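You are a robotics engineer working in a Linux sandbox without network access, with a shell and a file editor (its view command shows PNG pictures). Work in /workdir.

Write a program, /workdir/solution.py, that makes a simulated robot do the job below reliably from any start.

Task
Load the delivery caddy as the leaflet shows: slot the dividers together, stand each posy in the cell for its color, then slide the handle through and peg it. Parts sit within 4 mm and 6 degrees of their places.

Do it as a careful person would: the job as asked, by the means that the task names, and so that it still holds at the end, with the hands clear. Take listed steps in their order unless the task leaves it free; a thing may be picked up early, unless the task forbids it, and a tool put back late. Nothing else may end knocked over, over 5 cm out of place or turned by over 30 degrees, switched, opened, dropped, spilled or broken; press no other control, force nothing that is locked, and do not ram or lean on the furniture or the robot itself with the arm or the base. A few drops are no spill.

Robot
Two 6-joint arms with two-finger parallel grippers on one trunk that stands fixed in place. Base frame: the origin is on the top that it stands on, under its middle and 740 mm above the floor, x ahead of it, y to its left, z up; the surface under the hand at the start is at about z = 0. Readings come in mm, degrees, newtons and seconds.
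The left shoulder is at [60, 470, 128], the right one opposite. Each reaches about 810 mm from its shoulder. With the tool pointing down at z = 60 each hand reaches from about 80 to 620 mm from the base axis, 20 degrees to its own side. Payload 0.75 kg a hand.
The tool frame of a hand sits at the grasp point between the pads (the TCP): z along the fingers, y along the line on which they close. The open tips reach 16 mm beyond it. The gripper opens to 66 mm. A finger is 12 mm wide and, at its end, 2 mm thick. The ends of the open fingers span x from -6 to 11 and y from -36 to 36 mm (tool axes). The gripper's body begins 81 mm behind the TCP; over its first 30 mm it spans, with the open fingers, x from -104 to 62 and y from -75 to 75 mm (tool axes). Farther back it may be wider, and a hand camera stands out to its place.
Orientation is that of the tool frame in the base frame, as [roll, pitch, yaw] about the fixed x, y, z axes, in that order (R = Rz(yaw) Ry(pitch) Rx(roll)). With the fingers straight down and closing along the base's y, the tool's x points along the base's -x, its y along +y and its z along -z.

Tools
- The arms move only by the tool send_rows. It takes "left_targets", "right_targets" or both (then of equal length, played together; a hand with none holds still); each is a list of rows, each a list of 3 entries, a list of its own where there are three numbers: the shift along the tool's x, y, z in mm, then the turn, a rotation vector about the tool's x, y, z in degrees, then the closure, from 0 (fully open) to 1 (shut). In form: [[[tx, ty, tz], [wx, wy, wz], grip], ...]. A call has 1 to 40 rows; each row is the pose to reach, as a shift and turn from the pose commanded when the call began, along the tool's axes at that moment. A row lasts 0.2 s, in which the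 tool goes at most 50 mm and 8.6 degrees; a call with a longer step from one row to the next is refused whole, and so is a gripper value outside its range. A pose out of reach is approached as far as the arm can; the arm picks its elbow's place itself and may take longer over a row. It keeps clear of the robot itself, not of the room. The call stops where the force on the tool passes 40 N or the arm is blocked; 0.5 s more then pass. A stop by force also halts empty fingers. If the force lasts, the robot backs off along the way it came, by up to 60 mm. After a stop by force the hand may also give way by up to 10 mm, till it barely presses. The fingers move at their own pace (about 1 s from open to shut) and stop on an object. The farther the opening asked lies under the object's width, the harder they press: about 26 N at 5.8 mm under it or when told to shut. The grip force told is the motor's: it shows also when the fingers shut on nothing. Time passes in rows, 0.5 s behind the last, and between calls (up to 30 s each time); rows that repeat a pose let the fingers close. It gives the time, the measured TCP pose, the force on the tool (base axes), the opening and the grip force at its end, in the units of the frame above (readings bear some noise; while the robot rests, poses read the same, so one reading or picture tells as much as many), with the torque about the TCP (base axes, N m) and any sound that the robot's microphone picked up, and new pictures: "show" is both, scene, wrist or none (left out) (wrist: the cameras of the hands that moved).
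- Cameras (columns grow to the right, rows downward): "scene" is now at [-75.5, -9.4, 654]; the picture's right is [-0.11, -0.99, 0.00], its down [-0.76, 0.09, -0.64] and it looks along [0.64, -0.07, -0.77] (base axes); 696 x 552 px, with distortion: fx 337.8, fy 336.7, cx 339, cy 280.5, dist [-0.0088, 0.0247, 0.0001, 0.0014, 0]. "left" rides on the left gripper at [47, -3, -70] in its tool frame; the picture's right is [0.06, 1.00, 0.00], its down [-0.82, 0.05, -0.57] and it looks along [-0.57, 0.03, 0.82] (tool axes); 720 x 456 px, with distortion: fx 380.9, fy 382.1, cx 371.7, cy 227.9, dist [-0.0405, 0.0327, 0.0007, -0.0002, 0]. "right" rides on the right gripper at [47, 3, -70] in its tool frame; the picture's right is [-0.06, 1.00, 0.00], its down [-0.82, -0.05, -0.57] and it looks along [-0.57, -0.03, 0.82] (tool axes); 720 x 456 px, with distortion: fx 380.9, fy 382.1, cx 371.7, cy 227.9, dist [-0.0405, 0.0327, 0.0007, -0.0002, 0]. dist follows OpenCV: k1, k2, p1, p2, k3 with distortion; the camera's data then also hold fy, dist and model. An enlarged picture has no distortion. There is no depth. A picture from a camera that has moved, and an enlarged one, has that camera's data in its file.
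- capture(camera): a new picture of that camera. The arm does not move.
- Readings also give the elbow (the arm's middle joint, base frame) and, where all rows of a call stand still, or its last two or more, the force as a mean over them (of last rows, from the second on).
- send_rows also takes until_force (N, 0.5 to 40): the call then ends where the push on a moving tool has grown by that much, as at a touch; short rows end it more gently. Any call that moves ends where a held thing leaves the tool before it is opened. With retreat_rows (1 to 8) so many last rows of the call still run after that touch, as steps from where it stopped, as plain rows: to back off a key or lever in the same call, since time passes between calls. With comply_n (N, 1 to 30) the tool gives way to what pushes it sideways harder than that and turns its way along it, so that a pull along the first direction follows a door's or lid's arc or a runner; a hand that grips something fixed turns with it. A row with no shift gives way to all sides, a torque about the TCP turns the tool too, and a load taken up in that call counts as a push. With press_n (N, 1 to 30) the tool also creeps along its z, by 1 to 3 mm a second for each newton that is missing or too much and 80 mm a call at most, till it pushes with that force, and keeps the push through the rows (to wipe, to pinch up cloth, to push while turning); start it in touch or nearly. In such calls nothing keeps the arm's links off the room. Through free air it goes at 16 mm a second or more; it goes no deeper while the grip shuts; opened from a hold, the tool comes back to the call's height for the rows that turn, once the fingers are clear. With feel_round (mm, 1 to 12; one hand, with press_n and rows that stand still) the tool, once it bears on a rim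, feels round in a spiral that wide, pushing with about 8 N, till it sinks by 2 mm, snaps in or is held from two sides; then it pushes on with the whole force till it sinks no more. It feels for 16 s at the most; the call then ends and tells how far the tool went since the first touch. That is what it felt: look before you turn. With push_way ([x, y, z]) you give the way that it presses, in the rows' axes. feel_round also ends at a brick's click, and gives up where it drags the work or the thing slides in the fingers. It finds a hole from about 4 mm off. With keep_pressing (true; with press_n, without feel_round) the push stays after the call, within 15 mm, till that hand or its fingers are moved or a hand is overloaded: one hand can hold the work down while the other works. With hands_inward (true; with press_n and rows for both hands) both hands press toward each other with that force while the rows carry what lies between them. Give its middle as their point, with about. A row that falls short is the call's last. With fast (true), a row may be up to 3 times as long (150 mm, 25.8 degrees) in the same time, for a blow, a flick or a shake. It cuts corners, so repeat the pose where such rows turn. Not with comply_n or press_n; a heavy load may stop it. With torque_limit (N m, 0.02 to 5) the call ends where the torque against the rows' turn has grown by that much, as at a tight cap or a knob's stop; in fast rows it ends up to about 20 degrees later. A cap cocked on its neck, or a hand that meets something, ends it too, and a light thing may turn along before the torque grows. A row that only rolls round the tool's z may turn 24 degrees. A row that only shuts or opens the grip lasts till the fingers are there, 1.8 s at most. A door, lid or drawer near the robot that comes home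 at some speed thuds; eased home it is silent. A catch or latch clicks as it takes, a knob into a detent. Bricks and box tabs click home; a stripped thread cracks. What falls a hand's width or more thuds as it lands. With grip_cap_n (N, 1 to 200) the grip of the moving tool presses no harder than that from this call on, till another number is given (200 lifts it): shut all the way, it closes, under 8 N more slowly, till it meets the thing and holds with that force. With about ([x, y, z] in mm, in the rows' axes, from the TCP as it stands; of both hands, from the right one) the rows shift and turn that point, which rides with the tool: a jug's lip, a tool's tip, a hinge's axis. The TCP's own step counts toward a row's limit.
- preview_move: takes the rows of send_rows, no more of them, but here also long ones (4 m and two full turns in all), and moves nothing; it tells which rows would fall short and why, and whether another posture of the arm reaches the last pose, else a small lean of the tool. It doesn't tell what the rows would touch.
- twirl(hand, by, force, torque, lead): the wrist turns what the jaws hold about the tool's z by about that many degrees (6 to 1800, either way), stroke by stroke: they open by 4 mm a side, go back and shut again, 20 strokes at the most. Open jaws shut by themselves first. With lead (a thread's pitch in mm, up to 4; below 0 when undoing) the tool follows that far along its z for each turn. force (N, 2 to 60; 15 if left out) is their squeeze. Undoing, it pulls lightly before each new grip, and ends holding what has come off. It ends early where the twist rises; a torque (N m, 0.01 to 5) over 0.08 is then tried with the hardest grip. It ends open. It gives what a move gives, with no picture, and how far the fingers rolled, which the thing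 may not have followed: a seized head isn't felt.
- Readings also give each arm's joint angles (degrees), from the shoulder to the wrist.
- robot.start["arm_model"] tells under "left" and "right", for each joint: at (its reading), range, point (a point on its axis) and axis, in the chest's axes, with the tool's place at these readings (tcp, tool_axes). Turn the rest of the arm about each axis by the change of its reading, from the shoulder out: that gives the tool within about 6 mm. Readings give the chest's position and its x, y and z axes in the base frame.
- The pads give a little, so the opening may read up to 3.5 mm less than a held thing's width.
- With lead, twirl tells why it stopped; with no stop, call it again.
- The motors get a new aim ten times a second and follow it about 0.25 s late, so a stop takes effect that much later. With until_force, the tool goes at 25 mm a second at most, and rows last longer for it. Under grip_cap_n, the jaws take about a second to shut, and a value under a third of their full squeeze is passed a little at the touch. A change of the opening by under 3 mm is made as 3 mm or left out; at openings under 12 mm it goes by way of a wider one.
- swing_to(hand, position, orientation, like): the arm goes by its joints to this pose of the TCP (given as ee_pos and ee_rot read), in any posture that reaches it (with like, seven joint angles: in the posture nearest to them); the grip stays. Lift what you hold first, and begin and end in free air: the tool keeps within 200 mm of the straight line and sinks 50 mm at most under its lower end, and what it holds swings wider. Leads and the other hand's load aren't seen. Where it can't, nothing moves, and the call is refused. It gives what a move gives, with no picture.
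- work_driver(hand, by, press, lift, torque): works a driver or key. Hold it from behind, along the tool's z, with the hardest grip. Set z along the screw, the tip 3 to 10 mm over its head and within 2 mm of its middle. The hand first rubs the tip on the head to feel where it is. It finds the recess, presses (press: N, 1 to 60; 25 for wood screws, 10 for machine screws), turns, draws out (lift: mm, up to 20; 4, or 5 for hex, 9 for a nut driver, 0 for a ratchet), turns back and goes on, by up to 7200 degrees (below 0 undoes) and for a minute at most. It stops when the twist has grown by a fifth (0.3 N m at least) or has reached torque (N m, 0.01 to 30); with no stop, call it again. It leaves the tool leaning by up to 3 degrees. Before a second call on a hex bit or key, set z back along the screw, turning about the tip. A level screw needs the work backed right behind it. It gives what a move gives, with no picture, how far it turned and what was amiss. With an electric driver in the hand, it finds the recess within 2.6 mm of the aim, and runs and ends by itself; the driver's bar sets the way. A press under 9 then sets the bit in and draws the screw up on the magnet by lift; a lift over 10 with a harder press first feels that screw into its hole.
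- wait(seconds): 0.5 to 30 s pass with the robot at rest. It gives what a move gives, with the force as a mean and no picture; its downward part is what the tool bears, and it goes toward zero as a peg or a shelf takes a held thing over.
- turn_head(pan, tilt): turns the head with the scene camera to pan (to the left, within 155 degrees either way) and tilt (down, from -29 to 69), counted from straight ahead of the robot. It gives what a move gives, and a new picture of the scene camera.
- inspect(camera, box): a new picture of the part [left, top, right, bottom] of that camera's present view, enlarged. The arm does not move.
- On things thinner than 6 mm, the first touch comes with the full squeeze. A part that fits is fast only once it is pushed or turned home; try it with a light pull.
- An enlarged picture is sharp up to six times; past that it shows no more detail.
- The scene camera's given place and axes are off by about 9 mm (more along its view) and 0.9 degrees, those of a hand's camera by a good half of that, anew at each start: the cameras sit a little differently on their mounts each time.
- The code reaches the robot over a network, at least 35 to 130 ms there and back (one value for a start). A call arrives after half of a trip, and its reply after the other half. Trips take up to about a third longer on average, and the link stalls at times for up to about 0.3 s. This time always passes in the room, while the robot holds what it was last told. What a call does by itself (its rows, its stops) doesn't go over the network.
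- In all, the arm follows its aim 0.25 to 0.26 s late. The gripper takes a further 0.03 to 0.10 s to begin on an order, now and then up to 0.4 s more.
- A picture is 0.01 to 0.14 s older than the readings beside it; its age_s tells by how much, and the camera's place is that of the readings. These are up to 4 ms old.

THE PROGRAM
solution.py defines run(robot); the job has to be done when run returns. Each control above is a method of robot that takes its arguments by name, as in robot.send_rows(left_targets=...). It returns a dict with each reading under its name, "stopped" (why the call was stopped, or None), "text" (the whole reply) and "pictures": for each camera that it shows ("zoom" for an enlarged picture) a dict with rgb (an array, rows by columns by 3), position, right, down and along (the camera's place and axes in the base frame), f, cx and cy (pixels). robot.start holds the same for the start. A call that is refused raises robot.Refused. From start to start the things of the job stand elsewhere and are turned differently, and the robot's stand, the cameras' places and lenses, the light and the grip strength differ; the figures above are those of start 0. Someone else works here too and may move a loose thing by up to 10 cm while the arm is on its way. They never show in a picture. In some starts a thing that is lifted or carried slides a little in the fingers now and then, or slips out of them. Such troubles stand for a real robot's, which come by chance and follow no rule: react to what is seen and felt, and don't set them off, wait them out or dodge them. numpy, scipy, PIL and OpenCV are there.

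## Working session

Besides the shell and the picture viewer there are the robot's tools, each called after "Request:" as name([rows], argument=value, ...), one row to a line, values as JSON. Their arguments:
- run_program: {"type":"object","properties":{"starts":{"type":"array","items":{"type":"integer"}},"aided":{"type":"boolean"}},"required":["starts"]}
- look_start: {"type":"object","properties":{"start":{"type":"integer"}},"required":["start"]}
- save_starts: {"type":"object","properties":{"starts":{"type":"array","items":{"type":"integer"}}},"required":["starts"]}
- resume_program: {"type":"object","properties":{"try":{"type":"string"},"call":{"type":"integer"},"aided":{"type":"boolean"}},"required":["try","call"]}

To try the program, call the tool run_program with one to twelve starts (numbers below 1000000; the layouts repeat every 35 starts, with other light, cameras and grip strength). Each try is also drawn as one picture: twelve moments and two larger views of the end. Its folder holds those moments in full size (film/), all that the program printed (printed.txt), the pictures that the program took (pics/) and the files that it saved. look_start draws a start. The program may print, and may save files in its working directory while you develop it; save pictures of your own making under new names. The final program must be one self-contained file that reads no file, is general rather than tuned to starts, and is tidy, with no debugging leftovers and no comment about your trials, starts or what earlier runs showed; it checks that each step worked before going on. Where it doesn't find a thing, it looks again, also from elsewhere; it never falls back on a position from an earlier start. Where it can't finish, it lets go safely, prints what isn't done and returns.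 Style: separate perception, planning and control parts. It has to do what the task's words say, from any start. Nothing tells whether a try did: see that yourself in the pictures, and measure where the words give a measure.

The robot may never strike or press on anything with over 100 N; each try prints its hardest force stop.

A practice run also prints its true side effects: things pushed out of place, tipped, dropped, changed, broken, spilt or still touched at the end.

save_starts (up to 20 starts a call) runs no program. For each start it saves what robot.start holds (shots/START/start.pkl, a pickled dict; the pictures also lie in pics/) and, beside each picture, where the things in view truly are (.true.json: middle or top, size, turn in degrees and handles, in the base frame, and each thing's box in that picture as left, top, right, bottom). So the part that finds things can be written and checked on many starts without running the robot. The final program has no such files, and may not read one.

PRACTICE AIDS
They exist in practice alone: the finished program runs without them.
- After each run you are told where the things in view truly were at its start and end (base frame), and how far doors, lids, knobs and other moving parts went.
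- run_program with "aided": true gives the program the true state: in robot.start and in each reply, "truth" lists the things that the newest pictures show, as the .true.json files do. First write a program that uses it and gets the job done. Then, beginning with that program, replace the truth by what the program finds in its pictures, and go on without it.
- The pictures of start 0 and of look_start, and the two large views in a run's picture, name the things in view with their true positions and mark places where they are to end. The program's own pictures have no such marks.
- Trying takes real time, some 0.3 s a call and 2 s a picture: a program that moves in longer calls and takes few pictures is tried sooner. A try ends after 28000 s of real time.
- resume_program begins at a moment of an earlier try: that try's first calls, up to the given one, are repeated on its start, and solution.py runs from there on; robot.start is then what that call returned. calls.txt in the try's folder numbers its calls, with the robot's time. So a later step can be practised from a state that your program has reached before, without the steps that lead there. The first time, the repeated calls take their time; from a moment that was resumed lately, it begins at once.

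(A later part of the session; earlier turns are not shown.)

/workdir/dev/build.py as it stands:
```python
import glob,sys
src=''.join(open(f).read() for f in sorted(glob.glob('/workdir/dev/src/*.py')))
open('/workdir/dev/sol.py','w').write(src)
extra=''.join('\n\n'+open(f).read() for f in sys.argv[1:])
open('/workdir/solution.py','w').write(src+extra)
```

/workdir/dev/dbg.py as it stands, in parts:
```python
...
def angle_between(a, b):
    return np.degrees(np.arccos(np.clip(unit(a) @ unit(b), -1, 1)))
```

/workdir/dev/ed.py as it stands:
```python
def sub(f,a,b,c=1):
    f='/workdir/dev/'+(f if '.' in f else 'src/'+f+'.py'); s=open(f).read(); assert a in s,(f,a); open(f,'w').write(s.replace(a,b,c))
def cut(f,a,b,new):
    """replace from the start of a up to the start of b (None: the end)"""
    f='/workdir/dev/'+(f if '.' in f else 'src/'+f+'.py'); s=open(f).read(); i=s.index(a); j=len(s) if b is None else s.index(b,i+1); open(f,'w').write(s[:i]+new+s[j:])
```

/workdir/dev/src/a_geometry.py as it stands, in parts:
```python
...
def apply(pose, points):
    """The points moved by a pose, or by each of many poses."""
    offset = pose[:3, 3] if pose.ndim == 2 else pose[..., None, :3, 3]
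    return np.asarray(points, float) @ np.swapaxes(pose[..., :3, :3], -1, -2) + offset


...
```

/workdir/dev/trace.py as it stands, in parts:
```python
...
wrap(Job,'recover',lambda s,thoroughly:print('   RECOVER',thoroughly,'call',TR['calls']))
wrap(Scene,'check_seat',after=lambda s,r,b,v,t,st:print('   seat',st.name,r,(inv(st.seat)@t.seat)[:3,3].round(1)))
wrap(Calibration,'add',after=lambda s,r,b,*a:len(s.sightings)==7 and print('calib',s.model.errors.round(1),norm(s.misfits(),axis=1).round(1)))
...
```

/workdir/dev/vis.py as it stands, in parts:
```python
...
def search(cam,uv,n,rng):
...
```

Request:
run_program(starts=[420,421,422,423,424,425,426,427,428,429,430,431])

```text
start 420: the program ran to its end; ended at 768 s after 537 calls; force stops 0; side effects: none; picture: runs/027_start420/film.png
truly, at the start (base frame, mm): delivery caddy middle [317.0, 45.0, 87.0], turned -90.0 degrees; long divider middle [400.0, 331.0, 28.0], turned 0.0 degrees; short divider middle [325.0, 295.0, 28.0], turned 0.0 degrees; short divider middle [475.0, 295.0, 28.0], turned 0.0 degrees; short divider middle [400.0, 259.0, 28.0], turned 0.0 degrees; table posy middle [411.0, -278.0, 62.0], turned -80.0 degrees; table posy middle [241.0, -205.0, 62.0], turned 4.0 degrees; table posy middle [553.0, -358.0, 62.0], turned -85.0 degrees; table posy middle [103.0, -316.0, 62.0], turned -115.0 degrees; table posy middle [132.0, -151.0, 62.0], turned 69.0 degrees; table posy middle [310.0, -325.0, 62.0], turned 14.0 degrees; table posy middle [358.0, -179.0, 62.0], turned -118.0 degrees; table posy middle [223.0, -335.0, 62.0], turned -60.0 degrees; handle bar middle [200.0, 26.0, 9.0], turned -88.0 degrees; handle peg middle [263.0, 382.0, 8.0], turned 175.0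 degrees; handle peg middle [457.0, 159.0, 8.0], turned 30.0 degrees
truly, at the end (base frame, mm): delivery caddy middle [317.0, 45.0, 87.0], turned -90.0 degrees; long divider middle [316.0, 45.0, 32.0], turned -90.0 degrees; short divider middle [316.0, -19.0, 32.0], turned 0.0 degrees; short divider middle [317.0, 109.0, 32.0], turned 0.0 degrees; short divider middle [317.0, 45.0, 32.0], turned 0.0 degrees; table posy middle [286.0, 140.0, 72.0], turned -20.0 degrees; table posy middle [349.0, 14.0, 72.0], turned 54.0 degrees; table posy middle [347.0, -49.0, 72.0], turned -85.0 degrees; table posy middle [284.0, -50.0, 72.0], turned -125.0 degrees; table posy middle [348.0, 139.0, 72.0], turned 145.0 degrees; table posy middle [348.0, 78.0, 72.0], turned 33.0 degrees; table posy middle [285.0, 77.0, 72.0], turned -88.0 degrees; table posy middle [285.0, 15.0, 72.0], turned -20.0 degrees; handle bar middle [317.0, 45.0, 151.0], turned -90.0 degrees; handle peg middle [317.0, 191.0, 157.0], turned -24.0 degrees; handle peg middle [316.0, -101.0, 157.0], turned -164.0 degrees
The caddy is loaded.

start 421: the program ran to its end; ended at 740 s after 558 calls; force stops 0; side effects: none; picture: runs/027_start421/film.png
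truly, at the start (base frame, mm): delivery caddy middle [377.0, 38.0, 87.0], turned -83.0 degrees; long divider middle [409.0, 358.0, 28.0], turned -11.0 degrees; short divider middle [329.0, 337.0, 28.0], turned -11.0 degrees; short divider middle [476.0, 309.0, 28.0], turned -11.0 degrees; short divider middle [395.0, 288.0, 28.0], turned -11.0 degrees; table posy middle [373.0, -313.0, 62.0], turned -93.0 degrees; table posy middle [572.0, -256.0, 62.0], turned -81.0 degrees; table posy middle [475.0, -321.0, 62.0], turned -174.0 degrees; table posy middle [120.0, -158.0, 62.0], turned -153.0 degrees; table posy middle [251.0, -368.0, 62.0], turned -171.0 degrees; table posy middle [428.0, -180.0, 62.0], turned -101.0 degrees; table posy middle [247.0, -218.0, 62.0], turned 168.0 degrees; table posy middle [341.0, -174.0, 62.0], turned -57.0 degrees; handle bar middle [238.0, 27.0, 9.0], turned 93.0 degrees; handle peg middle [167.0, 33.0, 8.0], turned -47.0 degrees; handle peg middle [197.0, 105.0, 8.0], turned -108.0 degrees
truly, at the end (base frame, mm): delivery caddy middle [377.0, 38.0, 87.0], turned -83.0 degrees; long divider middle [377.0, 38.0, 32.0], turned -83.0 degrees; short divider middle [370.0, 101.0, 32.0], turned 7.0 degrees; short divider middle [378.0, 38.0, 32.0], turned 7.0 degrees; short divider middle [384.0, -25.0, 32.0], turned 7.0 degrees; table posy middle [406.0, 74.0, 72.0], turned -7.0 degrees; table posy middle [342.0, 66.0, 72.0], turned -25.0 degrees; table posy middle [350.0, 3.0, 72.0], turned -118.0 degrees; table posy middle [397.0, 136.0, 72.0], turned 152.0 degrees; table posy middle [359.0, -60.0, 72.0], turned -155.0 degrees; table posy middle [334.0, 128.0, 72.0], turned -94.0 degrees; table posy middle [413.0, 10.0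, 72.0], turned -136.0 degrees; table posy middle [420.0, -52.0, 72.0], turned -71.0 degrees; handle bar middle [377.0, 37.0, 151.0], turned 97.0 degrees; handle peg middle [360.0, 182.0, 157.0], turned 4.0 degrees; handle peg middle [394.0, -108.0, 157.0], turned -172.0 degrees
Setback: the white posy of the back row is not in its place.
The caddy is loaded.

start 422: the program ran to its end; ended at 922 s after 619 calls; force stops 0; side effects: none; picture: runs/027_start422/film.png
truly, at the start (base frame, mm): delivery caddy middle [336.0, 162.0, 87.0], turned 93.0 degrees; long divider middle [403.0, 546.0, 28.0], turned 6.0 degrees; short divider middle [332.0, 502.0, 28.0], turned 6.0 degrees; short divider middle [481.0, 517.0, 28.0], turned 6.0 degrees; short divider middle [410.0, 474.0, 28.0], turned 6.0 degrees; table posy middle [414.0, -34.0, 62.0], turned 172.0 degrees; table posy middle [542.0, -186.0, 62.0], turned -20.0 degrees; table posy middle [505.0, -77.0, 62.0], turned -46.0 degrees; table posy middle [134.0, -45.0, 62.0], turned 45.0 degrees; table posy middle [144.0, -159.0, 62.0], turned -158.0 degrees; table posy middle [405.0, -123.0, 62.0], turned -35.0 degrees; table posy middle [310.0, -29.0, 62.0], turned 84.0 degrees; table posy middle [224.0, -61.0, 62.0], turned 115.0 degrees; handle bar middle [104.0, 220.0, 9.0], turned 73.0 degrees; handle peg middle [281.0, 393.0, 8.0], turned -97.0 degrees; handle peg middle [216.0, 188.0, 8.0], turned 111.0 degrees
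truly, at the end (base frame, mm): delivery caddy middle [335.0, 162.0, 87.0], turned 93.0 degrees; long divider middle [336.0, 162.0, 32.0], turned -87.0 degrees; short divider middle [332.0, 226.0, 32.0], turned 3.0 degrees; short divider middle [335.0, 163.0, 32.0], turned 3.0 degrees; short divider middle [339.0, 99.0, 32.0], turned 3.0 degrees; table posy middle [299.0, 254.0, 72.0], turned -155.0 degrees; table posy middle [304.0, 192.0, 72.0], turned 41.0 degrees; table posy middle [306.0, 130.0, 72.0], turned -23.0 degrees; table posy middle [362.0, 256.0, 72.0], turned -131.0 degrees; table posy middle [310.0, 66.0, 72.0], turned -125.0 degrees; table posy middle [365.0, 195.0, 72.0], turned 36.0 degrees; table posy middle [369.0, 133.0, 72.0], turned 77.0 degrees; table posy middle [373.0, 70.0, 72.0], turned 49.0 degrees; handle bar middle [336.0, 161.0, 151.0], turned 93.0 degrees; handle peg middle [326.0, 306.0, 157.0], turned -71.0 degrees; handle peg middle [344.0, 16.0, 157.0], turned 139.0 degrees
Setback: the peg is not where it was expected.
The caddy is loaded.

start 423: the program ran to its end; ended at 912 s after 642 calls; force stops 0; side effects: none; picture: runs/027_start423/film.png
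truly, at the start (base frame, mm): delivery caddy middle [345.0, 80.0, 87.0], turned -90.0 degrees; long divider middle [452.0, 409.0, 28.0], turned -3.0 degrees; short divider middle [376.0, 377.0, 28.0], turned -3.0 degrees; short divider middle [525.0, 369.0, 28.0], turned -3.0 degrees; short divider middle [449.0, 337.0, 28.0], turned -3.0 degrees; table posy middle [171.0, -189.0, 62.0], turned 8.0 degrees; table posy middle [294.0, -133.0, 62.0], turned 82.0 degrees; table posy middle [366.0, -121.0, 62.0], turned 88.0 degrees; table posy middle [513.0, -193.0, 62.0], turned 79.0 degrees; table posy middle [657.0, -240.0, 62.0], turned 109.0 degrees; table posy middle [473.0, -73.0, 62.0], turned 171.0 degrees; table posy middle [469.0, 115.0, 62.0], turned -175.0 degrees; table posy middle [400.0, -252.0, 62.0], turned 84.0 degrees; handle bar middle [126.0, 103.0, 9.0], turned 70.0 degrees; handle peg middle [338.0, 247.0, 8.0], turned -24.0 degrees; handle peg middle [417.0, 260.0, 8.0], turned 84.0 degrees
truly, at the end (base frame, mm): delivery caddy middle [317.0, 67.0, 87.0], turned -90.0 degrees; long divider middle [318.0, 67.0, 32.0], turned -90.0 degrees; short divider middle [318.0, 3.0, 32.0], turned 0.0 degrees; short divider middle [318.0, 131.0, 32.0], turned 0.0 degrees; short divider middle [318.0, 67.0, 32.0], turned 0.0 degrees; table posy middle [349.0, 99.0, 72.0], turned 37.0 degrees; table posy middle [350.0, 36.0, 72.0], turned 80.0 degrees; table posy middle [348.0, -28.0, 72.0], turned 78.0 degrees; table posy middle [286.0, -26.0, 72.0], turned 45.0 degrees; table posy middle [348.0, 161.0, 72.0], turned 180.0 degrees; table posy middle [285.0, 162.0, 72.0], turned -79.0 degrees; table posy middle [286.0, 99.0, 72.0], turned 164.0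 degrees; table posy middle [286.0, 35.0, 72.0], turned 113.0 degrees; handle bar middle [318.0, 66.0, 151.0], turned 90.0 degrees; handle peg middle [319.0, 212.0, 157.0], turned -16.0 degrees; handle peg middle [318.0, -79.0, 157.0], turned -161.0 degrees
Setback: the caddy has been moved.
The caddy is loaded.

start 424: the program ran to its end; ended at 744 s after 565 calls; force stops 0; side effects: none; picture: runs/027_start424/film.png
truly, at the start (base frame, mm): delivery caddy middle [359.0, 14.0, 87.0], turned -91.0 degrees; long divider middle [386.0, 365.0, 28.0], turned -2.0 degrees; short divider middle [309.0, 332.0, 28.0], turned -2.0 degrees; short divider middle [459.0, 326.0, 28.0], turned -2.0 degrees; short divider middle [383.0, 293.0, 28.0], turned -2.0 degrees; table posy middle [463.0, -319.0, 62.0], turned 150.0 degrees; table posy middle [371.0, -318.0, 62.0], turned 97.0 degrees; table posy middle [547.0, -314.0, 62.0], turned -165.0 degrees; table posy middle [76.0, -156.0, 62.0], turned -98.0 degrees; table posy middle [68.0, -253.0, 62.0], turned -94.0 degrees; table posy middle [323.0, -217.0, 62.0], turned 130.0 degrees; table posy middle [131.0, -37.0, 62.0], turned 16.0 degrees; table posy middle [153.0, -298.0, 62.0], turned 103.0 degrees; handle bar middle [227.0, 61.0, 9.0], turned -91.0 degrees; handle peg middle [185.0, 381.0, 8.0], turned -173.0 degrees; handle peg middle [172.0, 95.0, 8.0], turned -88.0 degrees
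truly, at the end (base frame, mm): delivery caddy middle [359.0, 14.0, 87.0], turned -91.0 degrees; long divider middle [359.0, 14.0, 32.0], turned -91.0 degrees; short divider middle [360.0, 79.0, 32.0], turned -1.0 degrees; short divider middle [358.0, 15.0, 32.0], turned -1.0 degrees; short divider middle [357.0, -49.0, 32.0], turned -1.0 degrees; table posy middle [330.0, 108.0, 72.0], turned -91.0 degrees; table posy middle [390.0, -18.0, 72.0], turned 135.0 degrees; table posy middle [326.0, -17.0, 72.0], turned -156.0 degrees; table posy middle [392.0, 108.0, 72.0], turned -168.0 degrees; table posy middle [328.0, -80.0, 72.0], turned -113.0 degrees; table posy middle [391.0, 45.0, 72.0], turned 149.0 degrees; table posy middle [329.0, 46.0, 72.0], turned 5.0 degrees; table posy middle [388.0, -80.0, 72.0], turned -78.0 degrees; handle bar middle [358.0, 15.0, 151.0], turned -91.0 degrees; handle peg middle [355.0, -131.0, 157.0], turned 164.0 degrees; handle peg middle [362.0, 159.0, 157.0], turned 10.0 degrees
The caddy is loaded.

start 425: the program ran to its end; ended at 881 s after 616 calls; force stops 0; side effects: none; picture: runs/027_start425/film.png
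truly, at the start (base frame, mm): delivery caddy middle [320.0, 158.0, 87.0], turned -88.0 degrees; long divider middle [394.0, 468.0, 28.0], turned -5.0 degrees; short divider middle [315.0, 440.0, 28.0], turned -5.0 degrees; short divider middle [465.0, 425.0, 28.0], turned -5.0 degrees; short divider middle [387.0, 397.0, 28.0], turned -5.0 degrees; table posy middle [454.0, -192.0, 62.0], turned -5.0 degrees; table posy middle [129.0, -5.0, 62.0], turned -104.0 degrees; table posy middle [473.0, 157.0, 62.0], turned -98.0 degrees; table posy middle [87.0, 104.0, 62.0], turned 127.0 degrees; table posy middle [127.0, -203.0, 62.0], turned 143.0 degrees; table posy middle [374.0, -84.0, 62.0], turned 180.0 degrees; table posy middle [249.0, -191.0, 62.0], turned -157.0 degrees; table posy middle [449.0, 2.0, 62.0], turned 16.0 degrees; handle bar middle [199.0, 104.0, 9.0], turned -92.0 degrees; handle peg middle [178.0, 402.0, 8.0], turned 7.0 degrees; handle peg middle [151.0, 352.0, 8.0], turned 98.0 degrees
truly, at the end (base frame, mm): delivery caddy middle [321.0, 163.0, 87.0], turned -86.0 degrees; long divider middle [320.0, 162.0, 32.0], turned -86.0 degrees; short divider middle [320.0, 163.0, 32.0], turned 4.0 degrees; short divider middle [316.0, 226.0, 32.0], turned 4.0 degrees; short divider middle [324.0, 99.0, 32.0], turned 4.0 degrees; table posy middle [283.0, 256.0, 72.0], turned 88.0 degrees; table posy middle [355.0, 132.0, 72.0], turned -100.0 degrees; table posy middle [292.0, 128.0, 72.0], turned -15.0 degrees; table posy middle [346.0, 258.0, 72.0], turned -150.0 degrees; table posy middle [296.0, 66.0, 72.0], turned -171.0 degrees; table posy middle [350.0, 196.0, 72.0], turned -122.0 degrees; table posy middle [288.0, 192.0, 72.0],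 turned 167.0 degrees; table posy middle [358.0, 69.0, 72.0], turned -14.0 degrees; handle bar middle [321.0, 163.0, 151.0], turned -86.0 degrees; handle peg middle [311.0, 308.0, 157.0], turned 18.0 degrees; handle peg middle [331.0, 17.0, 157.0], turned -163.0 degrees
Setback: the bar does not go in.
The caddy is loaded.

start 426: the program ran to its end; ended at 786 s after 584 calls; force stops 0; side effects: none; picture: runs/027_start426/film.png
truly, at the start (base frame, mm): delivery caddy middle [398.0, 57.0, 87.0], turned -86.0 degrees; long divider middle [389.0, 345.0, 28.0], turned 5.0 degrees; short divider middle [317.0, 303.0, 28.0], turned 5.0 degrees; short divider middle [466.0, 315.0, 28.0], turned 5.0 degrees; short divider middle [394.0, 273.0, 28.0], turned 5.0 degrees; table posy middle [104.0, -121.0, 62.0], turned 148.0 degrees; table posy middle [454.0, -146.0, 62.0], turned 170.0 degrees; table posy middle [323.0, -330.0, 62.0], turned 163.0 degrees; table posy middle [499.0, -296.0, 62.0], turned -104.0 degrees; table posy middle [69.0, -208.0, 62.0], turned 23.0 degrees; table posy middle [410.0, -278.0, 62.0], turned -175.0 degrees; table posy middle [368.0, -147.0, 62.0], turned 163.0 degrees; table posy middle [170.0, -227.0, 62.0], turned -107.0 degrees; handle bar middle [268.0, 9.0, 9.0], turned -97.0 degrees; handle peg middle [131.0, 118.0, 8.0], turned -153.0 degrees; handle peg middle [302.0, 415.0, 8.0], turned 36.0 degrees
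truly, at the end (base frame, mm): delivery caddy middle [398.0, 57.0, 87.0], turned -86.0 degrees; long divider middle [398.0, 57.0, 32.0], turned -86.0 degrees; short divider middle [402.0, -6.0, 32.0], turned 4.0 degrees; short divider middle [399.0, 57.0, 32.0], turned 4.0 degrees; short divider middle [394.0, 120.0, 32.0], turned 4.0 degrees; table posy middle [427.0, 91.0, 72.0], turned 152.0 degrees; table posy middle [365.0, 87.0, 72.0], turned 145.0 degrees; table posy middle [370.0, 23.0, 72.0], turned -156.0 degrees; table posy middle [372.0, -39.0, 72.0], turned -130.0 degrees; table posy middle [424.0, 153.0, 72.0], turned 117.0 degrees; table posy middle [361.0, 148.0, 72.0], turned -72.0 degrees; table posy middle [434.0, 30.0, 72.0], turned 168.0 degrees; table posy middle [434.0, -36.0, 72.0], turned -89.0 degrees; handle bar middle [398.0, 57.0, 151.0], turned -86.0 degrees; handle peg middle [407.0, -87.0, 157.0], turned -162.0 degrees; handle peg middle [389.0, 203.0, 157.0], turned 27.0 degrees
Setback: the yellow posy of the back row is not in its place.
The caddy is loaded.

start 427: the program ran to its end; ended at 718 s after 528 calls; force stops 0; side effects: none; picture: runs/027_start427/film.png
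truly, at the start (base frame, mm): delivery caddy middle [330.0, 9.0, 87.0], turned -89.0 degrees; long divider middle [400.0, 331.0, 28.0], turned 0.0 degrees; short divider middle [325.0, 295.0, 28.0], turned 0.0 degrees; short divider middle [475.0, 295.0, 28.0], turned 0.0 degrees; short divider middle [400.0, 259.0, 28.0], turned 0.0 degrees; table posy middle [461.0, -60.0, 62.0], turned -99.0 degrees; table posy middle [330.0, -248.0, 62.0], turned 109.0 degrees; table posy middle [456.0, -287.0, 62.0], turned -35.0 degrees; table posy middle [231.0, -228.0, 62.0], turned 60.0 degrees; table posy middle [68.0, -201.0, 62.0], turned -3.0 degrees; table posy middle [206.0, -317.0, 62.0], turned -101.0 degrees; table posy middle [469.0, -155.0, 62.0], turned 11.0 degrees; table posy middle [164.0, -70.0, 62.0], turned -104.0 degrees; handle bar middle [220.0, 30.0, 9.0], turned -90.0 degrees; handle peg middle [481.0, 383.0, 8.0], turned -8.0 degrees; handle peg middle [132.0, 81.0, 8.0], turned -59.0 degrees
truly, at the end (base frame, mm): delivery caddy middle [330.0, 9.0, 87.0], turned -89.0 degrees; long divider middle [331.0, 9.0, 32.0], turned -89.0 degrees; short divider middle [331.0, -56.0, 32.0], turned 1.0 degrees; short divider middle [329.0, 73.0, 32.0], turned 1.0 degrees; short divider middle [331.0, 9.0, 32.0], turned 1.0 degrees; table posy middle [361.0, 41.0, 72.0], turned -48.0 degrees; table posy middle [361.0, -23.0, 72.0], turned 110.0 degrees; table posy middle [300.0, -22.0, 72.0], turned -4.0 degrees; table posy middle [299.0, -86.0, 72.0], turned 51.0 degrees; table posy middle [359.0, 105.0, 72.0], turned -61.0 degrees; table posy middle [296.0, 105.0, 72.0], turned -170.0 degrees; table posy middle [298.0, 40.0, 72.0], turned -8.0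 degrees; table posy middle [362.0, -85.0, 72.0], turned -101.0 degrees; handle bar middle [331.0, 9.0, 151.0], turned -89.0 degrees; handle peg middle [328.0, 155.0, 157.0], turned 9.0 degrees; handle peg middle [334.0, -137.0, 157.0], turned 179.0 degrees
The caddy is loaded.

start 428: the program ran to its end; ended at 762 s after 537 calls; force stops 0; side effects: none; picture: runs/027_start428/film.png
truly, at the start (base frame, mm): delivery caddy middle [329.0, -29.0, 87.0], turned -90.0 degrees; long divider middle [404.0, 329.0, 28.0], turned -11.0 degrees; short divider middle [324.0, 307.0, 28.0], turned -11.0 degrees; short divider middle [471.0, 279.0, 28.0], turned -11.0 degrees; short divider middle [391.0, 258.0, 28.0], turned -11.0 degrees; table posy middle [419.0, -370.0, 62.0], turned -91.0 degrees; table posy middle [250.0, -277.0, 62.0], turned -79.0 degrees; table posy middle [477.0, -279.0, 62.0], turned -77.0 degrees; table posy middle [69.0, -106.0, 62.0], turned -108.0 degrees; table posy middle [282.0, -373.0, 62.0], turned 40.0 degrees; table posy middle [558.0, -286.0, 62.0], turned -107.0 degrees; table posy middle [382.0, -223.0, 62.0], turned -85.0 degrees; table posy middle [168.0, -287.0, 62.0], turned -111.0 degrees; handle bar middle [183.0, -42.0, 9.0], turned -78.0 degrees; handle peg middle [441.0, 207.0, 8.0], turned -38.0 degrees; handle peg middle [397.0, 143.0, 8.0], turned 110.0 degrees
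truly, at the end (base frame, mm): delivery caddy middle [328.0, -29.0, 87.0], turned -90.0 degrees; long divider middle [328.0, -29.0, 32.0], turned -90.0 degrees; short divider middle [329.0, -29.0, 32.0], turned 1.0 degrees; short divider middle [329.0, 35.0, 32.0], turned 0.0 degrees; short divider middle [329.0, -93.0, 32.0], turned 0.0 degrees; table posy middle [360.0, 3.0, 72.0], turned 1.0 degrees; table posy middle [360.0, -61.0, 72.0], turned -80.0 degrees; table posy middle [297.0, -59.0, 72.0], turned -66.0 degrees; table posy middle [297.0, -125.0, 72.0], turned -28.0 degrees; table posy middle [359.0, 66.0, 72.0], turned 51.0 degrees; table posy middle [296.0, 66.0, 72.0], turned -165.0 degrees; table posy middle [297.0, 3.0, 72.0], turned -125.0 degrees; table posy middle [361.0, -122.0, 72.0], turned -149.0 degrees; handle bar middle [329.0, -29.0, 151.0], turned -90.0 degrees; handle peg middle [328.0, 117.0, 157.0], turned 1.0 degrees; handle peg middle [330.0, -175.0, 157.0], turned -164.0 degrees
The caddy is loaded.

start 429: the program ran to its end; ended at 850 s after 599 calls; force stops 0; side effects: none; picture: runs/027_start429/film.png
truly, at the start (base frame, mm): delivery caddy middle [328.0, 26.0, 87.0], turned -86.0 degrees; long divider middle [452.0, 367.0, 28.0], turned -13.0 degrees; short divider middle [371.0, 349.0, 28.0], turned -13.0 degrees; short divider middle [517.0, 314.0, 28.0], turned -13.0 degrees; short divider middle [435.0, 297.0, 28.0], turned -13.0 degrees; table posy middle [558.0, -386.0, 62.0], turned -117.0 degrees; table posy middle [466.0, -76.0, 62.0], turned 37.0 degrees; table posy middle [377.0, -194.0, 62.0], turned -114.0 degrees; table posy middle [104.0, 7.0, 62.0], turned -96.0 degrees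; table posy middle [211.0, -195.0, 62.0], turned -171.0 degrees; table posy middle [470.0, -167.0, 62.0], turned -103.0 degrees; table posy middle [330.0, -332.0, 62.0], turned 40.0 degrees; table posy middle [143.0, -94.0, 62.0], turned -144.0 degrees; handle bar middle [214.0, 30.0, 9.0], turned -92.0 degrees; handle peg middle [485.0, 211.0, 8.0], turned 140.0 degrees; handle peg middle [310.0, 207.0, 8.0], turned -166.0 degrees
truly, at the end (base frame, mm): delivery caddy middle [329.0, 25.0, 87.0], turned -86.0 degrees; long divider middle [329.0, 25.0, 32.0], turned -86.0 degrees; short divider middle [332.0, -39.0, 32.0], turned 3.0 degrees; short divider middle [325.0, 88.0, 32.0], turned 4.0 degrees; short divider middle [329.0, 24.0, 32.0], turned 3.0 degrees; table posy middle [360.0, 58.0, 72.0], turned -43.0 degrees; table posy middle [296.0, 56.0, 72.0], turned 13.0 degrees; table posy middle [300.0, -8.0, 72.0], turned -111.0 degrees; table posy middle [303.0, -72.0, 72.0], turned -22.0 degrees; table posy middle [355.0, 120.0, 72.0], turned 172.0 degrees; table posy middle [293.0, 118.0, 72.0], turned -109.0 degrees; table posy middle [363.0, -4.0, 72.0], turned 74.0 degrees; table posy middle [366.0, -69.0, 72.0], turned -110.0 degrees; handle bar middle [329.0, 24.0, 151.0], turned -86.0 degrees; handle peg middle [338.0, -120.0, 157.0], turned -162.0 degrees; handle peg middle [319.0, 169.0, 157.0], turned -11.0 degrees
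Setback: the bar does not go in.
The caddy is loaded.

start 430: the program ran to its end; ended at 802 s after 544 calls; force stops 0; side effects: none; picture: runs/027_start430/film.png
truly, at the start (base frame, mm): delivery caddy middle [342.0, 21.0, 87.0], turned -85.0 degrees; long divider middle [420.0, 372.0, 28.0], turned 9.0 degrees; short divider middle [351.0, 325.0, 28.0], turned 9.0 degrees; short divider middle [499.0, 349.0, 28.0], turned 9.0 degrees; short divider middle [431.0, 301.0, 28.0], turned 9.0 degrees; table posy middle [568.0, -255.0, 62.0], turned 45.0 degrees; table posy middle [233.0, -319.0, 62.0], turned -30.0 degrees; table posy middle [667.0, -296.0, 62.0], turned 0.0 degrees; table posy middle [75.0, -297.0, 62.0], turned 71.0 degrees; table posy middle [151.0, -65.0, 62.0], turned 127.0 degrees; table posy middle [381.0, -310.0, 62.0], turned 99.0 degrees; table posy middle [382.0, -196.0, 62.0], turned 68.0 degrees; table posy middle [116.0, -194.0, 62.0], turned 102.0 degrees; handle bar middle [229.0, 13.0, 9.0], turned -88.0 degrees; handle peg middle [122.0, 106.0, 8.0], turned -165.0 degrees; handle peg middle [439.0, 192.0, 8.0], turned 75.0 degrees
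truly, at the end (base frame, mm): delivery caddy middle [342.0, 21.0, 87.0], turned -85.0 degrees; long divider middle [342.0, 21.0, 32.0], turned -85.0 degrees; short divider middle [347.0, -42.0, 32.0], turned 5.0 degrees; short divider middle [336.0, 84.0, 32.0], turned 5.0 degrees; short divider middle [342.0, 21.0, 32.0], turned 5.0 degrees; table posy middle [302.0, 113.0, 72.0], turned 121.0 degrees; table posy middle [308.0, 51.0, 72.0], turned 47.0 degrees; table posy middle [314.0, -13.0, 72.0], turned 15.0 degrees; table posy middle [319.0, -74.0, 72.0], turned 47.0 degrees; table posy middle [365.0, 118.0, 72.0], turned 92.0 degrees; table posy middle [370.0, 56.0, 72.0], turned 154.0 degrees; table posy middle [379.0, -7.0, 72.0], turned 74.0 degrees; table posy middle [381.0, -70.0, 72.0], turned 96.0 degrees; handle bar middle [342.0, 21.0, 151.0], turned -85.0 degrees; handle peg middle [330.0, 166.0, 157.0], turned 4.0 degrees; handle peg middle [354.0, -124.0, 157.0], turned -160.0 degrees
The caddy is loaded.

start 431: the program ran to its end; ended at 835 s after 568 calls; force stops 0; side effects: none; picture: runs/027_start431/film.png
truly, at the start (base frame, mm): delivery caddy middle [323.0, 158.0, 87.0], turned -81.0 degrees; long divider middle [442.0, 441.0, 28.0], turned 4.0 degrees; short divider middle [370.0, 400.0, 28.0], turned 4.0 degrees; short divider middle [519.0, 411.0, 28.0], turned 4.0 degrees; short divider middle [447.0, 369.0, 28.0], turned 4.0 degrees; table posy middle [300.0, -245.0, 62.0], turned 75.0 degrees; table posy middle [395.0, -31.0, 62.0], turned 174.0 degrees; table posy middle [426.0, -208.0, 62.0], turned -87.0 degrees; table posy middle [330.0, -163.0, 62.0], turned 154.0 degrees; table posy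 middle [254.0, -42.0, 62.0], turned 22.0 degrees; table posy middle [94.0, 1.0, 62.0], turned 15.0 degrees; table posy middle [598.0, -158.0, 62.0], turned -83.0 degrees; table posy middle [142.0, -109.0, 62.0], turned -95.0 degrees; handle bar middle [461.0, 51.0, 9.0], turned -95.0 degrees; handle peg middle [218.0, 518.0, 8.0], turned -106.0 degrees; handle peg middle [115.0, 150.0, 8.0], turned -172.0 degrees
truly, at the end (base frame, mm): delivery caddy middle [323.0, 158.0, 87.0], turned -81.0 degrees; long divider middle [323.0, 158.0, 32.0], turned -81.0 degrees; short divider middle [333.0, 96.0, 32.0], turned 9.0 degrees; short divider middle [314.0, 222.0, 32.0], turned 9.0 degrees; short divider middle [324.0, 158.0, 32.0], turned 9.0 degrees; table posy middle [350.0, 195.0, 72.0], turned 164.0 degrees; table posy middle [361.0, 132.0, 72.0], turned 173.0 degrees; table posy middle [298.0, 123.0, 72.0], turned -68.0 degrees; table posy middle [308.0, 61.0, 72.0], turned 173.0 degrees; table posy middle [341.0, 257.0, 72.0], turned 121.0 degrees; table posy middle [277.0, 247.0, 72.0], turned -156.0 degrees; table posy middle [288.0, 184.0, 72.0], turned -24.0 degrees; table posy middle [369.0, 71.0, 72.0], turned -66.0 degrees; handle bar middle [324.0, 158.0, 151.0], turned -81.0 degrees; handle peg middle [346.0, 15.0, 157.0], turned -126.0 degrees; handle peg middle [301.0, 302.0, 157.0], turned 9.0 degrees
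The caddy is loaded.
```

```bash
cd /workdir; ls runs/027_start421; cat dev/fin.py; ls runs/027_start421/pics | head -5; sed -n 1,3p runs/027_start421/calls.txt | cut -c1-200
```

```text
calls.txt
film
film.png
pics
printed.txt
solution.py
"""final offsets from truth: python3 fin.py PATTERN"""
import sys,glob,pickle,re,numpy as np
np.set_printoptions(precision=1,suppress=True,linewidth=200)
for f in sorted(sum([glob.glob(f'/workdir/runs/{p}/truths.pkl') for p in sys.argv[1:]],[])):
    T=pickle.load(open(f,'rb'))
    tr=next(t[2] for t in T[::-1] if len(t[2])==16)
    c=np.array(tr[0]['centre']); y=np.radians(tr[0]['yaw']); ax=np.array([np.cos(y),np.sin(y),0])
    if ax[1]>0: ax=-ax
    L=open(f.replace('truths.pkl','out.txt')).read().split('\n')
    i=[k for k,l in enumerate(L) if 'seat the handle' in l]
    if not i: continue
    i=i[-1]; pl=[l for l in L[:i] if 'plan bar' in l][-1].split()
    st=[re.search(r'\[(.*?)\]',l)[1].split()[0] for l in L[:i] if l.startswith('   stage')][-2:]
    fd=[re.search(r'd \[(.*?)\]',l)[1].split()[0] for l in L[:i] if l.startswith('   find bar')][-1:]
    off=[round(float((np.array(t['centre'])-c)@ax),1) for t in tr[-3:]]
    print(f.split('/')[3],pl[-4],off,'stage',st,'d',fd,L[i].split('handle')[1])
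000_left.json
000_left.png
000_right.json
000_right.png
000_scene.json
1 0.8 s swing_to
2 3.9 s send_rows
3 4.7 s swing_to
```

View /workdir/runs/027_start421/film.png

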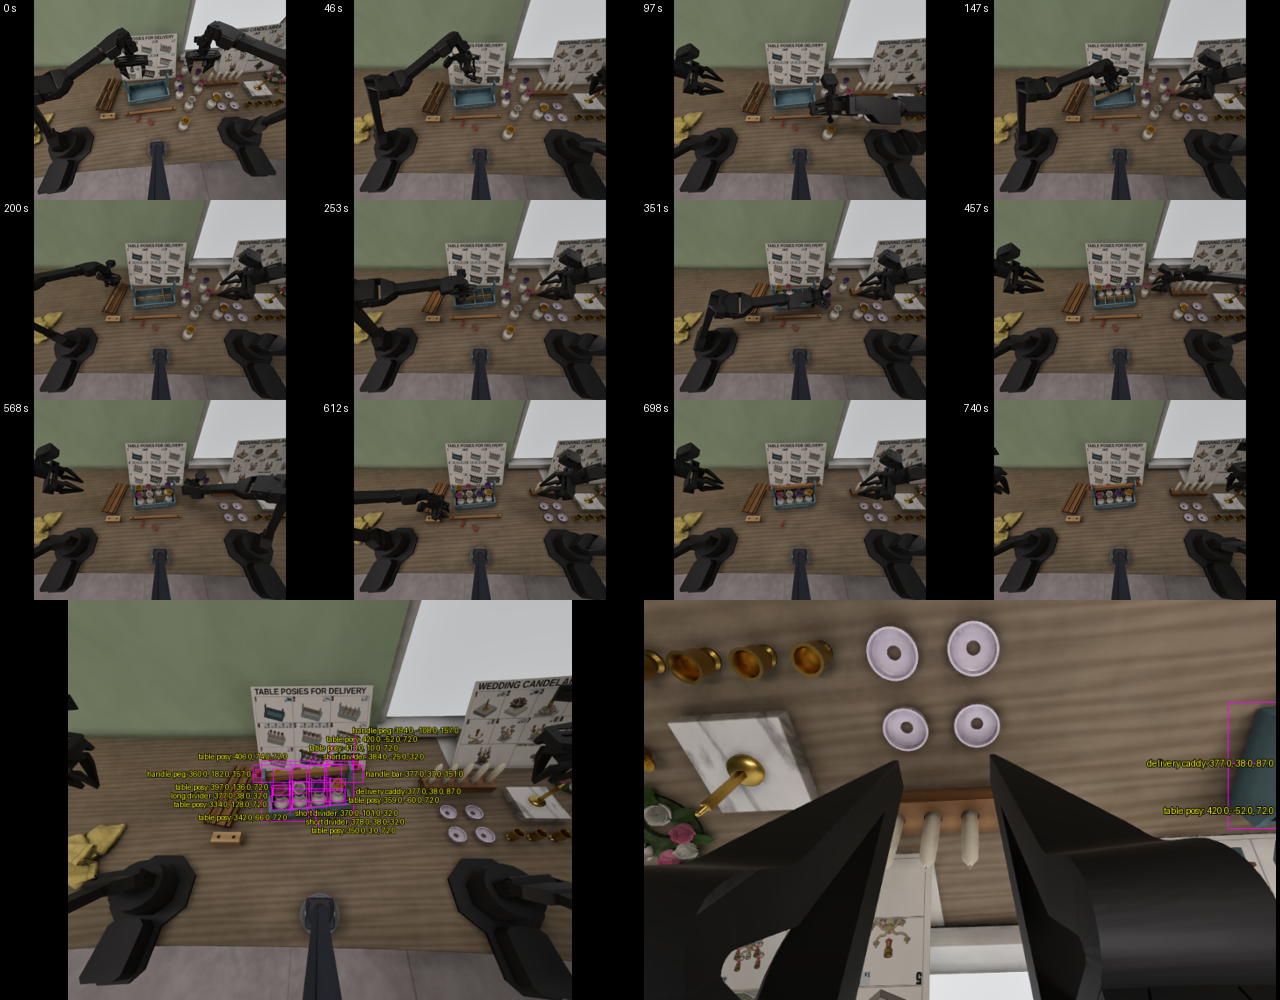

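```bash
cd /workdir/dev; grep -h "seat the" ../runs/02[456]*/out.txt | grep -E "posy" | python3 -c "
import sys,re,numpy as np,collections
D=collections.defaultdict(list)
for l in sys.stdin:
    m=re.search(r'seat (.*) (True|False) \[(.*)\]',l); D[m[1]].append([float(x) for x in m[3].split()])
    if m[2]=='False': print(l.strip())
for k,v in D.items(): v=np.array(v); print(k,len(v),v.mean(0).round(1),v.std(0).round(1),np.linalg.norm(v,axis=1).max().round(1))
"; cat > _e.py <<'EOF'
from ed import *
sub('trace.py',"(inv(st.seat)@t.seat)[:3,3].round(1))","(inv(st.seat)@t.seat)[:3,3].round(1),'mid',(apply(inv(st.seat)@t.seat,(t.shape.low+t.shape.high)/2)-(t.shape.low+t.shape.high)/2).round(1),'tilt',round(angle_between(t.seat[:3,2],Z),1))")
EOF
python3 _e.py; python3 build.py dbg.py trace.py; for n in 421 426; do awk '{print $4}' ../runs/027_start$n/calls.txt | cut -c1-2 | sed 's/se/./;s/in/i/;s/ca/c/;s/sw/W/' | tr -d '\n'; echo; done
```

```text
the yellow posy of the back row 23 [-0.2  0.5 -0. ] [0.8 0.7 0.1] 2.6
the pink posy of the back row 23 [-0.2  0.3  0. ] [0.7 0.9 0.1] 2.6
the purple posy of the back row 23 [0.1 0.3 0. ] [0.6 0.7 0.1] 1.7
the white posy of the back row 23 [-0.2  0.5 -0. ] [0.8 0.8 0.1] 2.3
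the pink posy of the front row 23 [-0.3  0.3  0. ] [0.8 0.8 0.1] 2.1
the white posy of the front row 23 [ 0.4 -0.   0. ] [0.6 0.6 0.1] 1.6
the yellow posy of the front row 23 [-0.1 -0.2  0. ] [0.6 0.4 0.1] 1.7
the purple posy of the front row 22 [-0.3  0.3  0. ] [0.5 0.6 0.2] 1.7
W.W.tuiiiiiii..c..c..c..c...c..c..c.i..c..c..c..c..c..c..c.i.cic.....ici...ici..ici....ici.iic.....ici........ici.....ici.iic.....ici................ici.....ici.iic.....ici........ici.....ici..iic.....iic....iic.....iic.iic......iic.......iic.....iic..iic.....ici....ici....ici..iic......ici.....ici.....icicciiiiii..iic.....ici.....ici....ici..iic.....iic....iic....iic.iic......iic....iic......iic.iic.....iic....iic.....iic.iic.....iic....iic......iic.iii.iic.....ici....ici....ici....ici.....ici.iic.....ici...ici....ici..iic.......iic....iic....iic.iii..
W.W.tuiiiiiii..c..c...c..c..c..c..c.i..c..c..c..c..c..c..c.i.cic.....ici..........ici...ici....ici.iic.....ici........ici.....ici.iic.....ici..............ici.....ici.iic......ici.........ici.....ici..iic.......iic....iic.....iiccciiiiii.iic.......iic....iic....iic.iic.....iic.....iic.......iic..iic......ici....ici....ici..iic.....iic....iic....iic.iic.......iic.....iic....iic.iic.......iic........iic.....iic.iic.....iic....iic...iic.iic.....iic....iic.....iic.iii.cic.....iii......iic......ici....ici....ici....ici....iii.iic.....ici...ici....ici..iic......iii....iii....iii.iii..
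```

Request:
run_program(starts=[421,426,425,429], aided=true)

```text
start 421: the program ran to its end; ended at 727 s after 546 calls; force stops 0; side effects: none; picture: runs/028_start421/film.png
truly, at the start (base frame, mm): delivery caddy middle [377.0, 38.0, 87.0], turned -83.0 degrees; long divider middle [409.0, 358.0, 28.0], turned -11.0 degrees; short divider middle [329.0, 337.0, 28.0], turned -11.0 degrees; short divider middle [476.0, 309.0, 28.0], turned -11.0 degrees; short divider middle [395.0, 288.0, 28.0], turned -11.0 degrees; table posy middle [373.0, -313.0, 62.0], turned -93.0 degrees; table posy middle [572.0, -256.0, 62.0], turned -81.0 degrees; table posy middle [475.0, -321.0, 62.0], turned -174.0 degrees; table posy middle [120.0, -158.0, 62.0], turned -153.0 degrees; table posy middle [251.0, -368.0, 62.0], turned -171.0 degrees; table posy middle [428.0, -180.0, 62.0], turned -101.0 degrees; table posy middle [247.0, -218.0, 62.0], turned 168.0 degrees; table posy middle [341.0, -174.0, 62.0], turned -57.0 degrees; handle bar middle [238.0, 27.0, 9.0], turned 93.0 degrees; handle peg middle [167.0, 33.0, 8.0], turned -47.0 degrees; handle peg middle [197.0, 105.0, 8.0], turned -108.0 degrees
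truly, at the end (base frame, mm): delivery caddy middle [377.0, 38.0, 87.0], turned -83.0 degrees; long divider middle [378.0, 38.0, 32.0], turned -83.0 degrees; short divider middle [370.0, 102.0, 32.0], turned 7.0 degrees; short divider middle [378.0, 38.0, 32.0], turned 7.0 degrees; short divider middle [385.0, -25.0, 32.0], turned 7.0 degrees; table posy middle [406.0, 73.0, 72.0], turned -8.0 degrees; table posy middle [342.0, 67.0, 72.0], turned -30.0 degrees; table posy middle [351.0, 3.0, 72.0], turned -118.0 degrees; table posy middle [396.0, 136.0, 72.0], turned 146.0 degrees; table posy middle [357.0, -60.0, 72.0], turned -158.0 degrees; table posy middle [334.0, 129.0, 72.0], turned -94.0 degrees; table posy middle [413.0, 10.0, 72.0], turned -135.0 degrees; table posy middle [422.0, -53.0, 72.0], turned -73.0 degrees; handle bar middle [378.0, 37.0, 151.0], turned 97.0 degrees; handle peg middle [361.0, 181.0, 157.0], turned 8.0 degrees; handle peg middle [395.0, -107.0, 157.0], turned -174.0 degrees
0 setbacks; The caddy is loaded. done 546 222 819 (0.89, 374)

start 426: the program ran to its end; ended at 756 s after 536 calls; force stops 0; side effects: none; picture: runs/028_start426/film.png
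truly, at the start (base frame, mm): delivery caddy middle [398.0, 57.0, 87.0], turned -86.0 degrees; long divider middle [389.0, 345.0, 28.0], turned 5.0 degrees; short divider middle [317.0, 303.0, 28.0], turned 5.0 degrees; short divider middle [466.0, 315.0, 28.0], turned 5.0 degrees; short divider middle [394.0, 273.0, 28.0], turned 5.0 degrees; table posy middle [104.0, -121.0, 62.0], turned 148.0 degrees; table posy middle [454.0, -146.0, 62.0], turned 170.0 degrees; table posy middle [323.0, -330.0, 62.0], turned 163.0 degrees; table posy middle [499.0, -296.0, 62.0], turned -104.0 degrees; table posy middle [69.0, -208.0, 62.0], turned 23.0 degrees; table posy middle [410.0, -278.0, 62.0], turned -175.0 degrees; table posy middle [368.0, -147.0, 62.0], turned 163.0 degrees; table posy middle [170.0, -227.0, 62.0], turned -107.0 degrees; handle bar middle [268.0, 9.0, 9.0], turned -97.0 degrees; handle peg middle [131.0, 118.0, 8.0], turned -153.0 degrees; handle peg middle [302.0, 415.0, 8.0], turned 36.0 degrees
truly, at the end (base frame, mm): delivery caddy middle [398.0, 57.0, 87.0], turned -86.0 degrees; long divider middle [398.0, 57.0, 32.0], turned -86.0 degrees; short divider middle [402.0, -7.0, 32.0], turned 4.0 degrees; short divider middle [398.0, 58.0, 32.0], turned 4.0 degrees; short divider middle [394.0, 121.0, 32.0], turned 4.0 degrees; table posy middle [427.0, 91.0, 72.0], turned 152.0 degrees; table posy middle [365.0, 87.0, 72.0], turned 177.0 degrees; table posy middle [370.0, 26.0, 72.0], turned -156.0 degrees; table posy middle [373.0, -39.0, 72.0], turned -131.0 degrees; table posy middle [423.0, 154.0, 72.0], turned 117.0 degrees; table posy middle [360.0, 148.0, 72.0], turned -72.0 degrees; table posy middle [435.0, 27.0, 72.0], turned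 167.0 degrees; table posy middle [439.0, -35.0, 72.0], turned -93.0 degrees; handle bar middle [398.0, 57.0, 151.0], turned -86.0 degrees; handle peg middle [407.0, -88.0, 157.0], turned -162.0 degrees; handle peg middle [389.0, 202.0, 157.0], turned 3.0 degrees
0 setbacks; The caddy is loaded. done 536 225 843 (0.9, 877)

start 425: the program ran to its end; ended at 1013 s after 704 calls; force stops 0; side effects: cd peg is still touched; picture: runs/028_start425/film.png
truly, at the start (base frame, mm): delivery caddy middle [320.0, 158.0, 87.0], turned -88.0 degrees; long divider middle [394.0, 468.0, 28.0], turned -5.0 degrees; short divider middle [315.0, 440.0, 28.0], turned -5.0 degrees; short divider middle [465.0, 425.0, 28.0], turned -5.0 degrees; short divider middle [387.0, 397.0, 28.0], turned -5.0 degrees; table posy middle [454.0, -192.0, 62.0], turned -5.0 degrees; table posy middle [129.0, -5.0, 62.0], turned -104.0 degrees; table posy middle [473.0, 157.0, 62.0], turned -98.0 degrees; table posy middle [87.0, 104.0, 62.0], turned 127.0 degrees; table posy middle [127.0, -203.0, 62.0], turned 143.0 degrees; table posy middle [374.0, -84.0, 62.0], turned 180.0 degrees; table posy middle [249.0, -191.0, 62.0], turned -157.0 degrees; table posy middle [449.0, 2.0, 62.0], turned 16.0 degrees; handle bar middle [199.0, 104.0, 9.0], turned -92.0 degrees; handle peg middle [178.0, 402.0, 8.0], turned 7.0 degrees; handle peg middle [151.0, 352.0, 8.0], turned 98.0 degrees
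truly, at the end (base frame, mm): delivery caddy middle [320.0, 159.0, 87.0], turned -88.0 degrees; long divider middle [320.0, 159.0, 32.0], turned -88.0 degrees; short divider middle [320.0, 160.0, 32.0], turned -178.0 degrees; short divider middle [318.0, 223.0, 32.0], turned 1.0 degrees; short divider middle [322.0, 95.0, 32.0], turned 2.0 degrees; table posy middle [286.0, 254.0, 72.0], turned 86.0 degrees; table posy middle [352.0, 128.0, 72.0], turned -103.0 degrees; table posy middle [290.0, 128.0, 72.0], turned -17.0 degrees; table posy middle [350.0, 252.0, 72.0], turned -152.0 degrees; table posy middle [291.0, 64.0, 72.0], turned 180.0 degrees; table posy middle [351.0, 189.0, 72.0], turned -123.0 degrees; table posy middle [290.0, 189.0, 72.0], turned 166.0 degrees; table posy middle [354.0, 66.0, 72.0], turned -23.0 degrees; handle bar middle [320.0, 159.0, 151.0], turned -89.0 degrees; handle peg middle [318.0, 304.0, 157.0], turned -10.0 degrees; handle peg middle [185.0, 469.0, 294.0], turned -86.0 degrees
7 setbacks; Not done: the left peg, the right peg done 704 315 1195 (0.87, 193)

start 429: the program ran to its end; ended at 866 s after 608 calls; force stops 0; side effects: none; picture: runs/028_start429/film.png
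truly, at the start (base frame, mm): delivery caddy middle [328.0, 26.0, 87.0], turned -86.0 degrees; long divider middle [452.0, 367.0, 28.0], turned -13.0 degrees; short divider middle [371.0, 349.0, 28.0], turned -13.0 degrees; short divider middle [517.0, 314.0, 28.0], turned -13.0 degrees; short divider middle [435.0, 297.0, 28.0], turned -13.0 degrees; table posy middle [558.0, -386.0, 62.0], turned -117.0 degrees; table posy middle [466.0, -76.0, 62.0], turned 37.0 degrees; table posy middle [377.0, -194.0, 62.0], turned -114.0 degrees; table posy middle [104.0, 7.0, 62.0], turned -96.0 degrees; table posy middle [211.0, -195.0, 62.0], turned -171.0 degrees; table posy middle [470.0, -167.0, 62.0], turned -103.0 degrees; table posy middle [330.0, -332.0, 62.0], turned 40.0 degrees; table posy middle [143.0, -94.0, 62.0], turned -144.0 degrees; handle bar middle [214.0, 30.0, 9.0], turned -92.0 degrees; handle peg middle [485.0, 211.0, 8.0], turned 140.0 degrees; handle peg middle [310.0, 207.0, 8.0], turned -166.0 degrees
truly, at the end (base frame, mm): delivery caddy middle [329.0, 26.0, 87.0], turned -86.0 degrees; long divider middle [329.0, 26.0, 32.0], turned -86.0 degrees; short divider middle [333.0, -38.0, 32.0], turned 4.0 degrees; short divider middle [324.0, 90.0, 32.0], turned 4.0 degrees; short divider middle [329.0, 26.0, 32.0], turned 4.0 degrees; table posy middle [357.0, 61.0, 72.0], turned -43.0 degrees; table posy middle [295.0, 57.0, 72.0], turned -6.0 degrees; table posy middle [299.0, -7.0, 72.0], turned -108.0 degrees; table posy middle [304.0, -70.0, 72.0], turned -22.0 degrees; table posy middle [352.0, 123.0, 72.0], turned 173.0 degrees; table posy middle [290.0, 117.0, 72.0], turned -119.0 degrees; table posy middle [362.0, -3.0, 72.0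], turned 74.0 degrees; table posy middle [365.0, -66.0, 72.0], turned -111.0 degrees; handle bar middle [329.0, 26.0, 151.0], turned -86.0 degrees; handle peg middle [320.0, 171.0, 157.0], turned -11.0 degrees; handle peg middle [338.0, -120.0, 157.0], turned -11.0 degrees
2 setbacks; The caddy is loaded. done 608 252 993 (0.9, 502)
```

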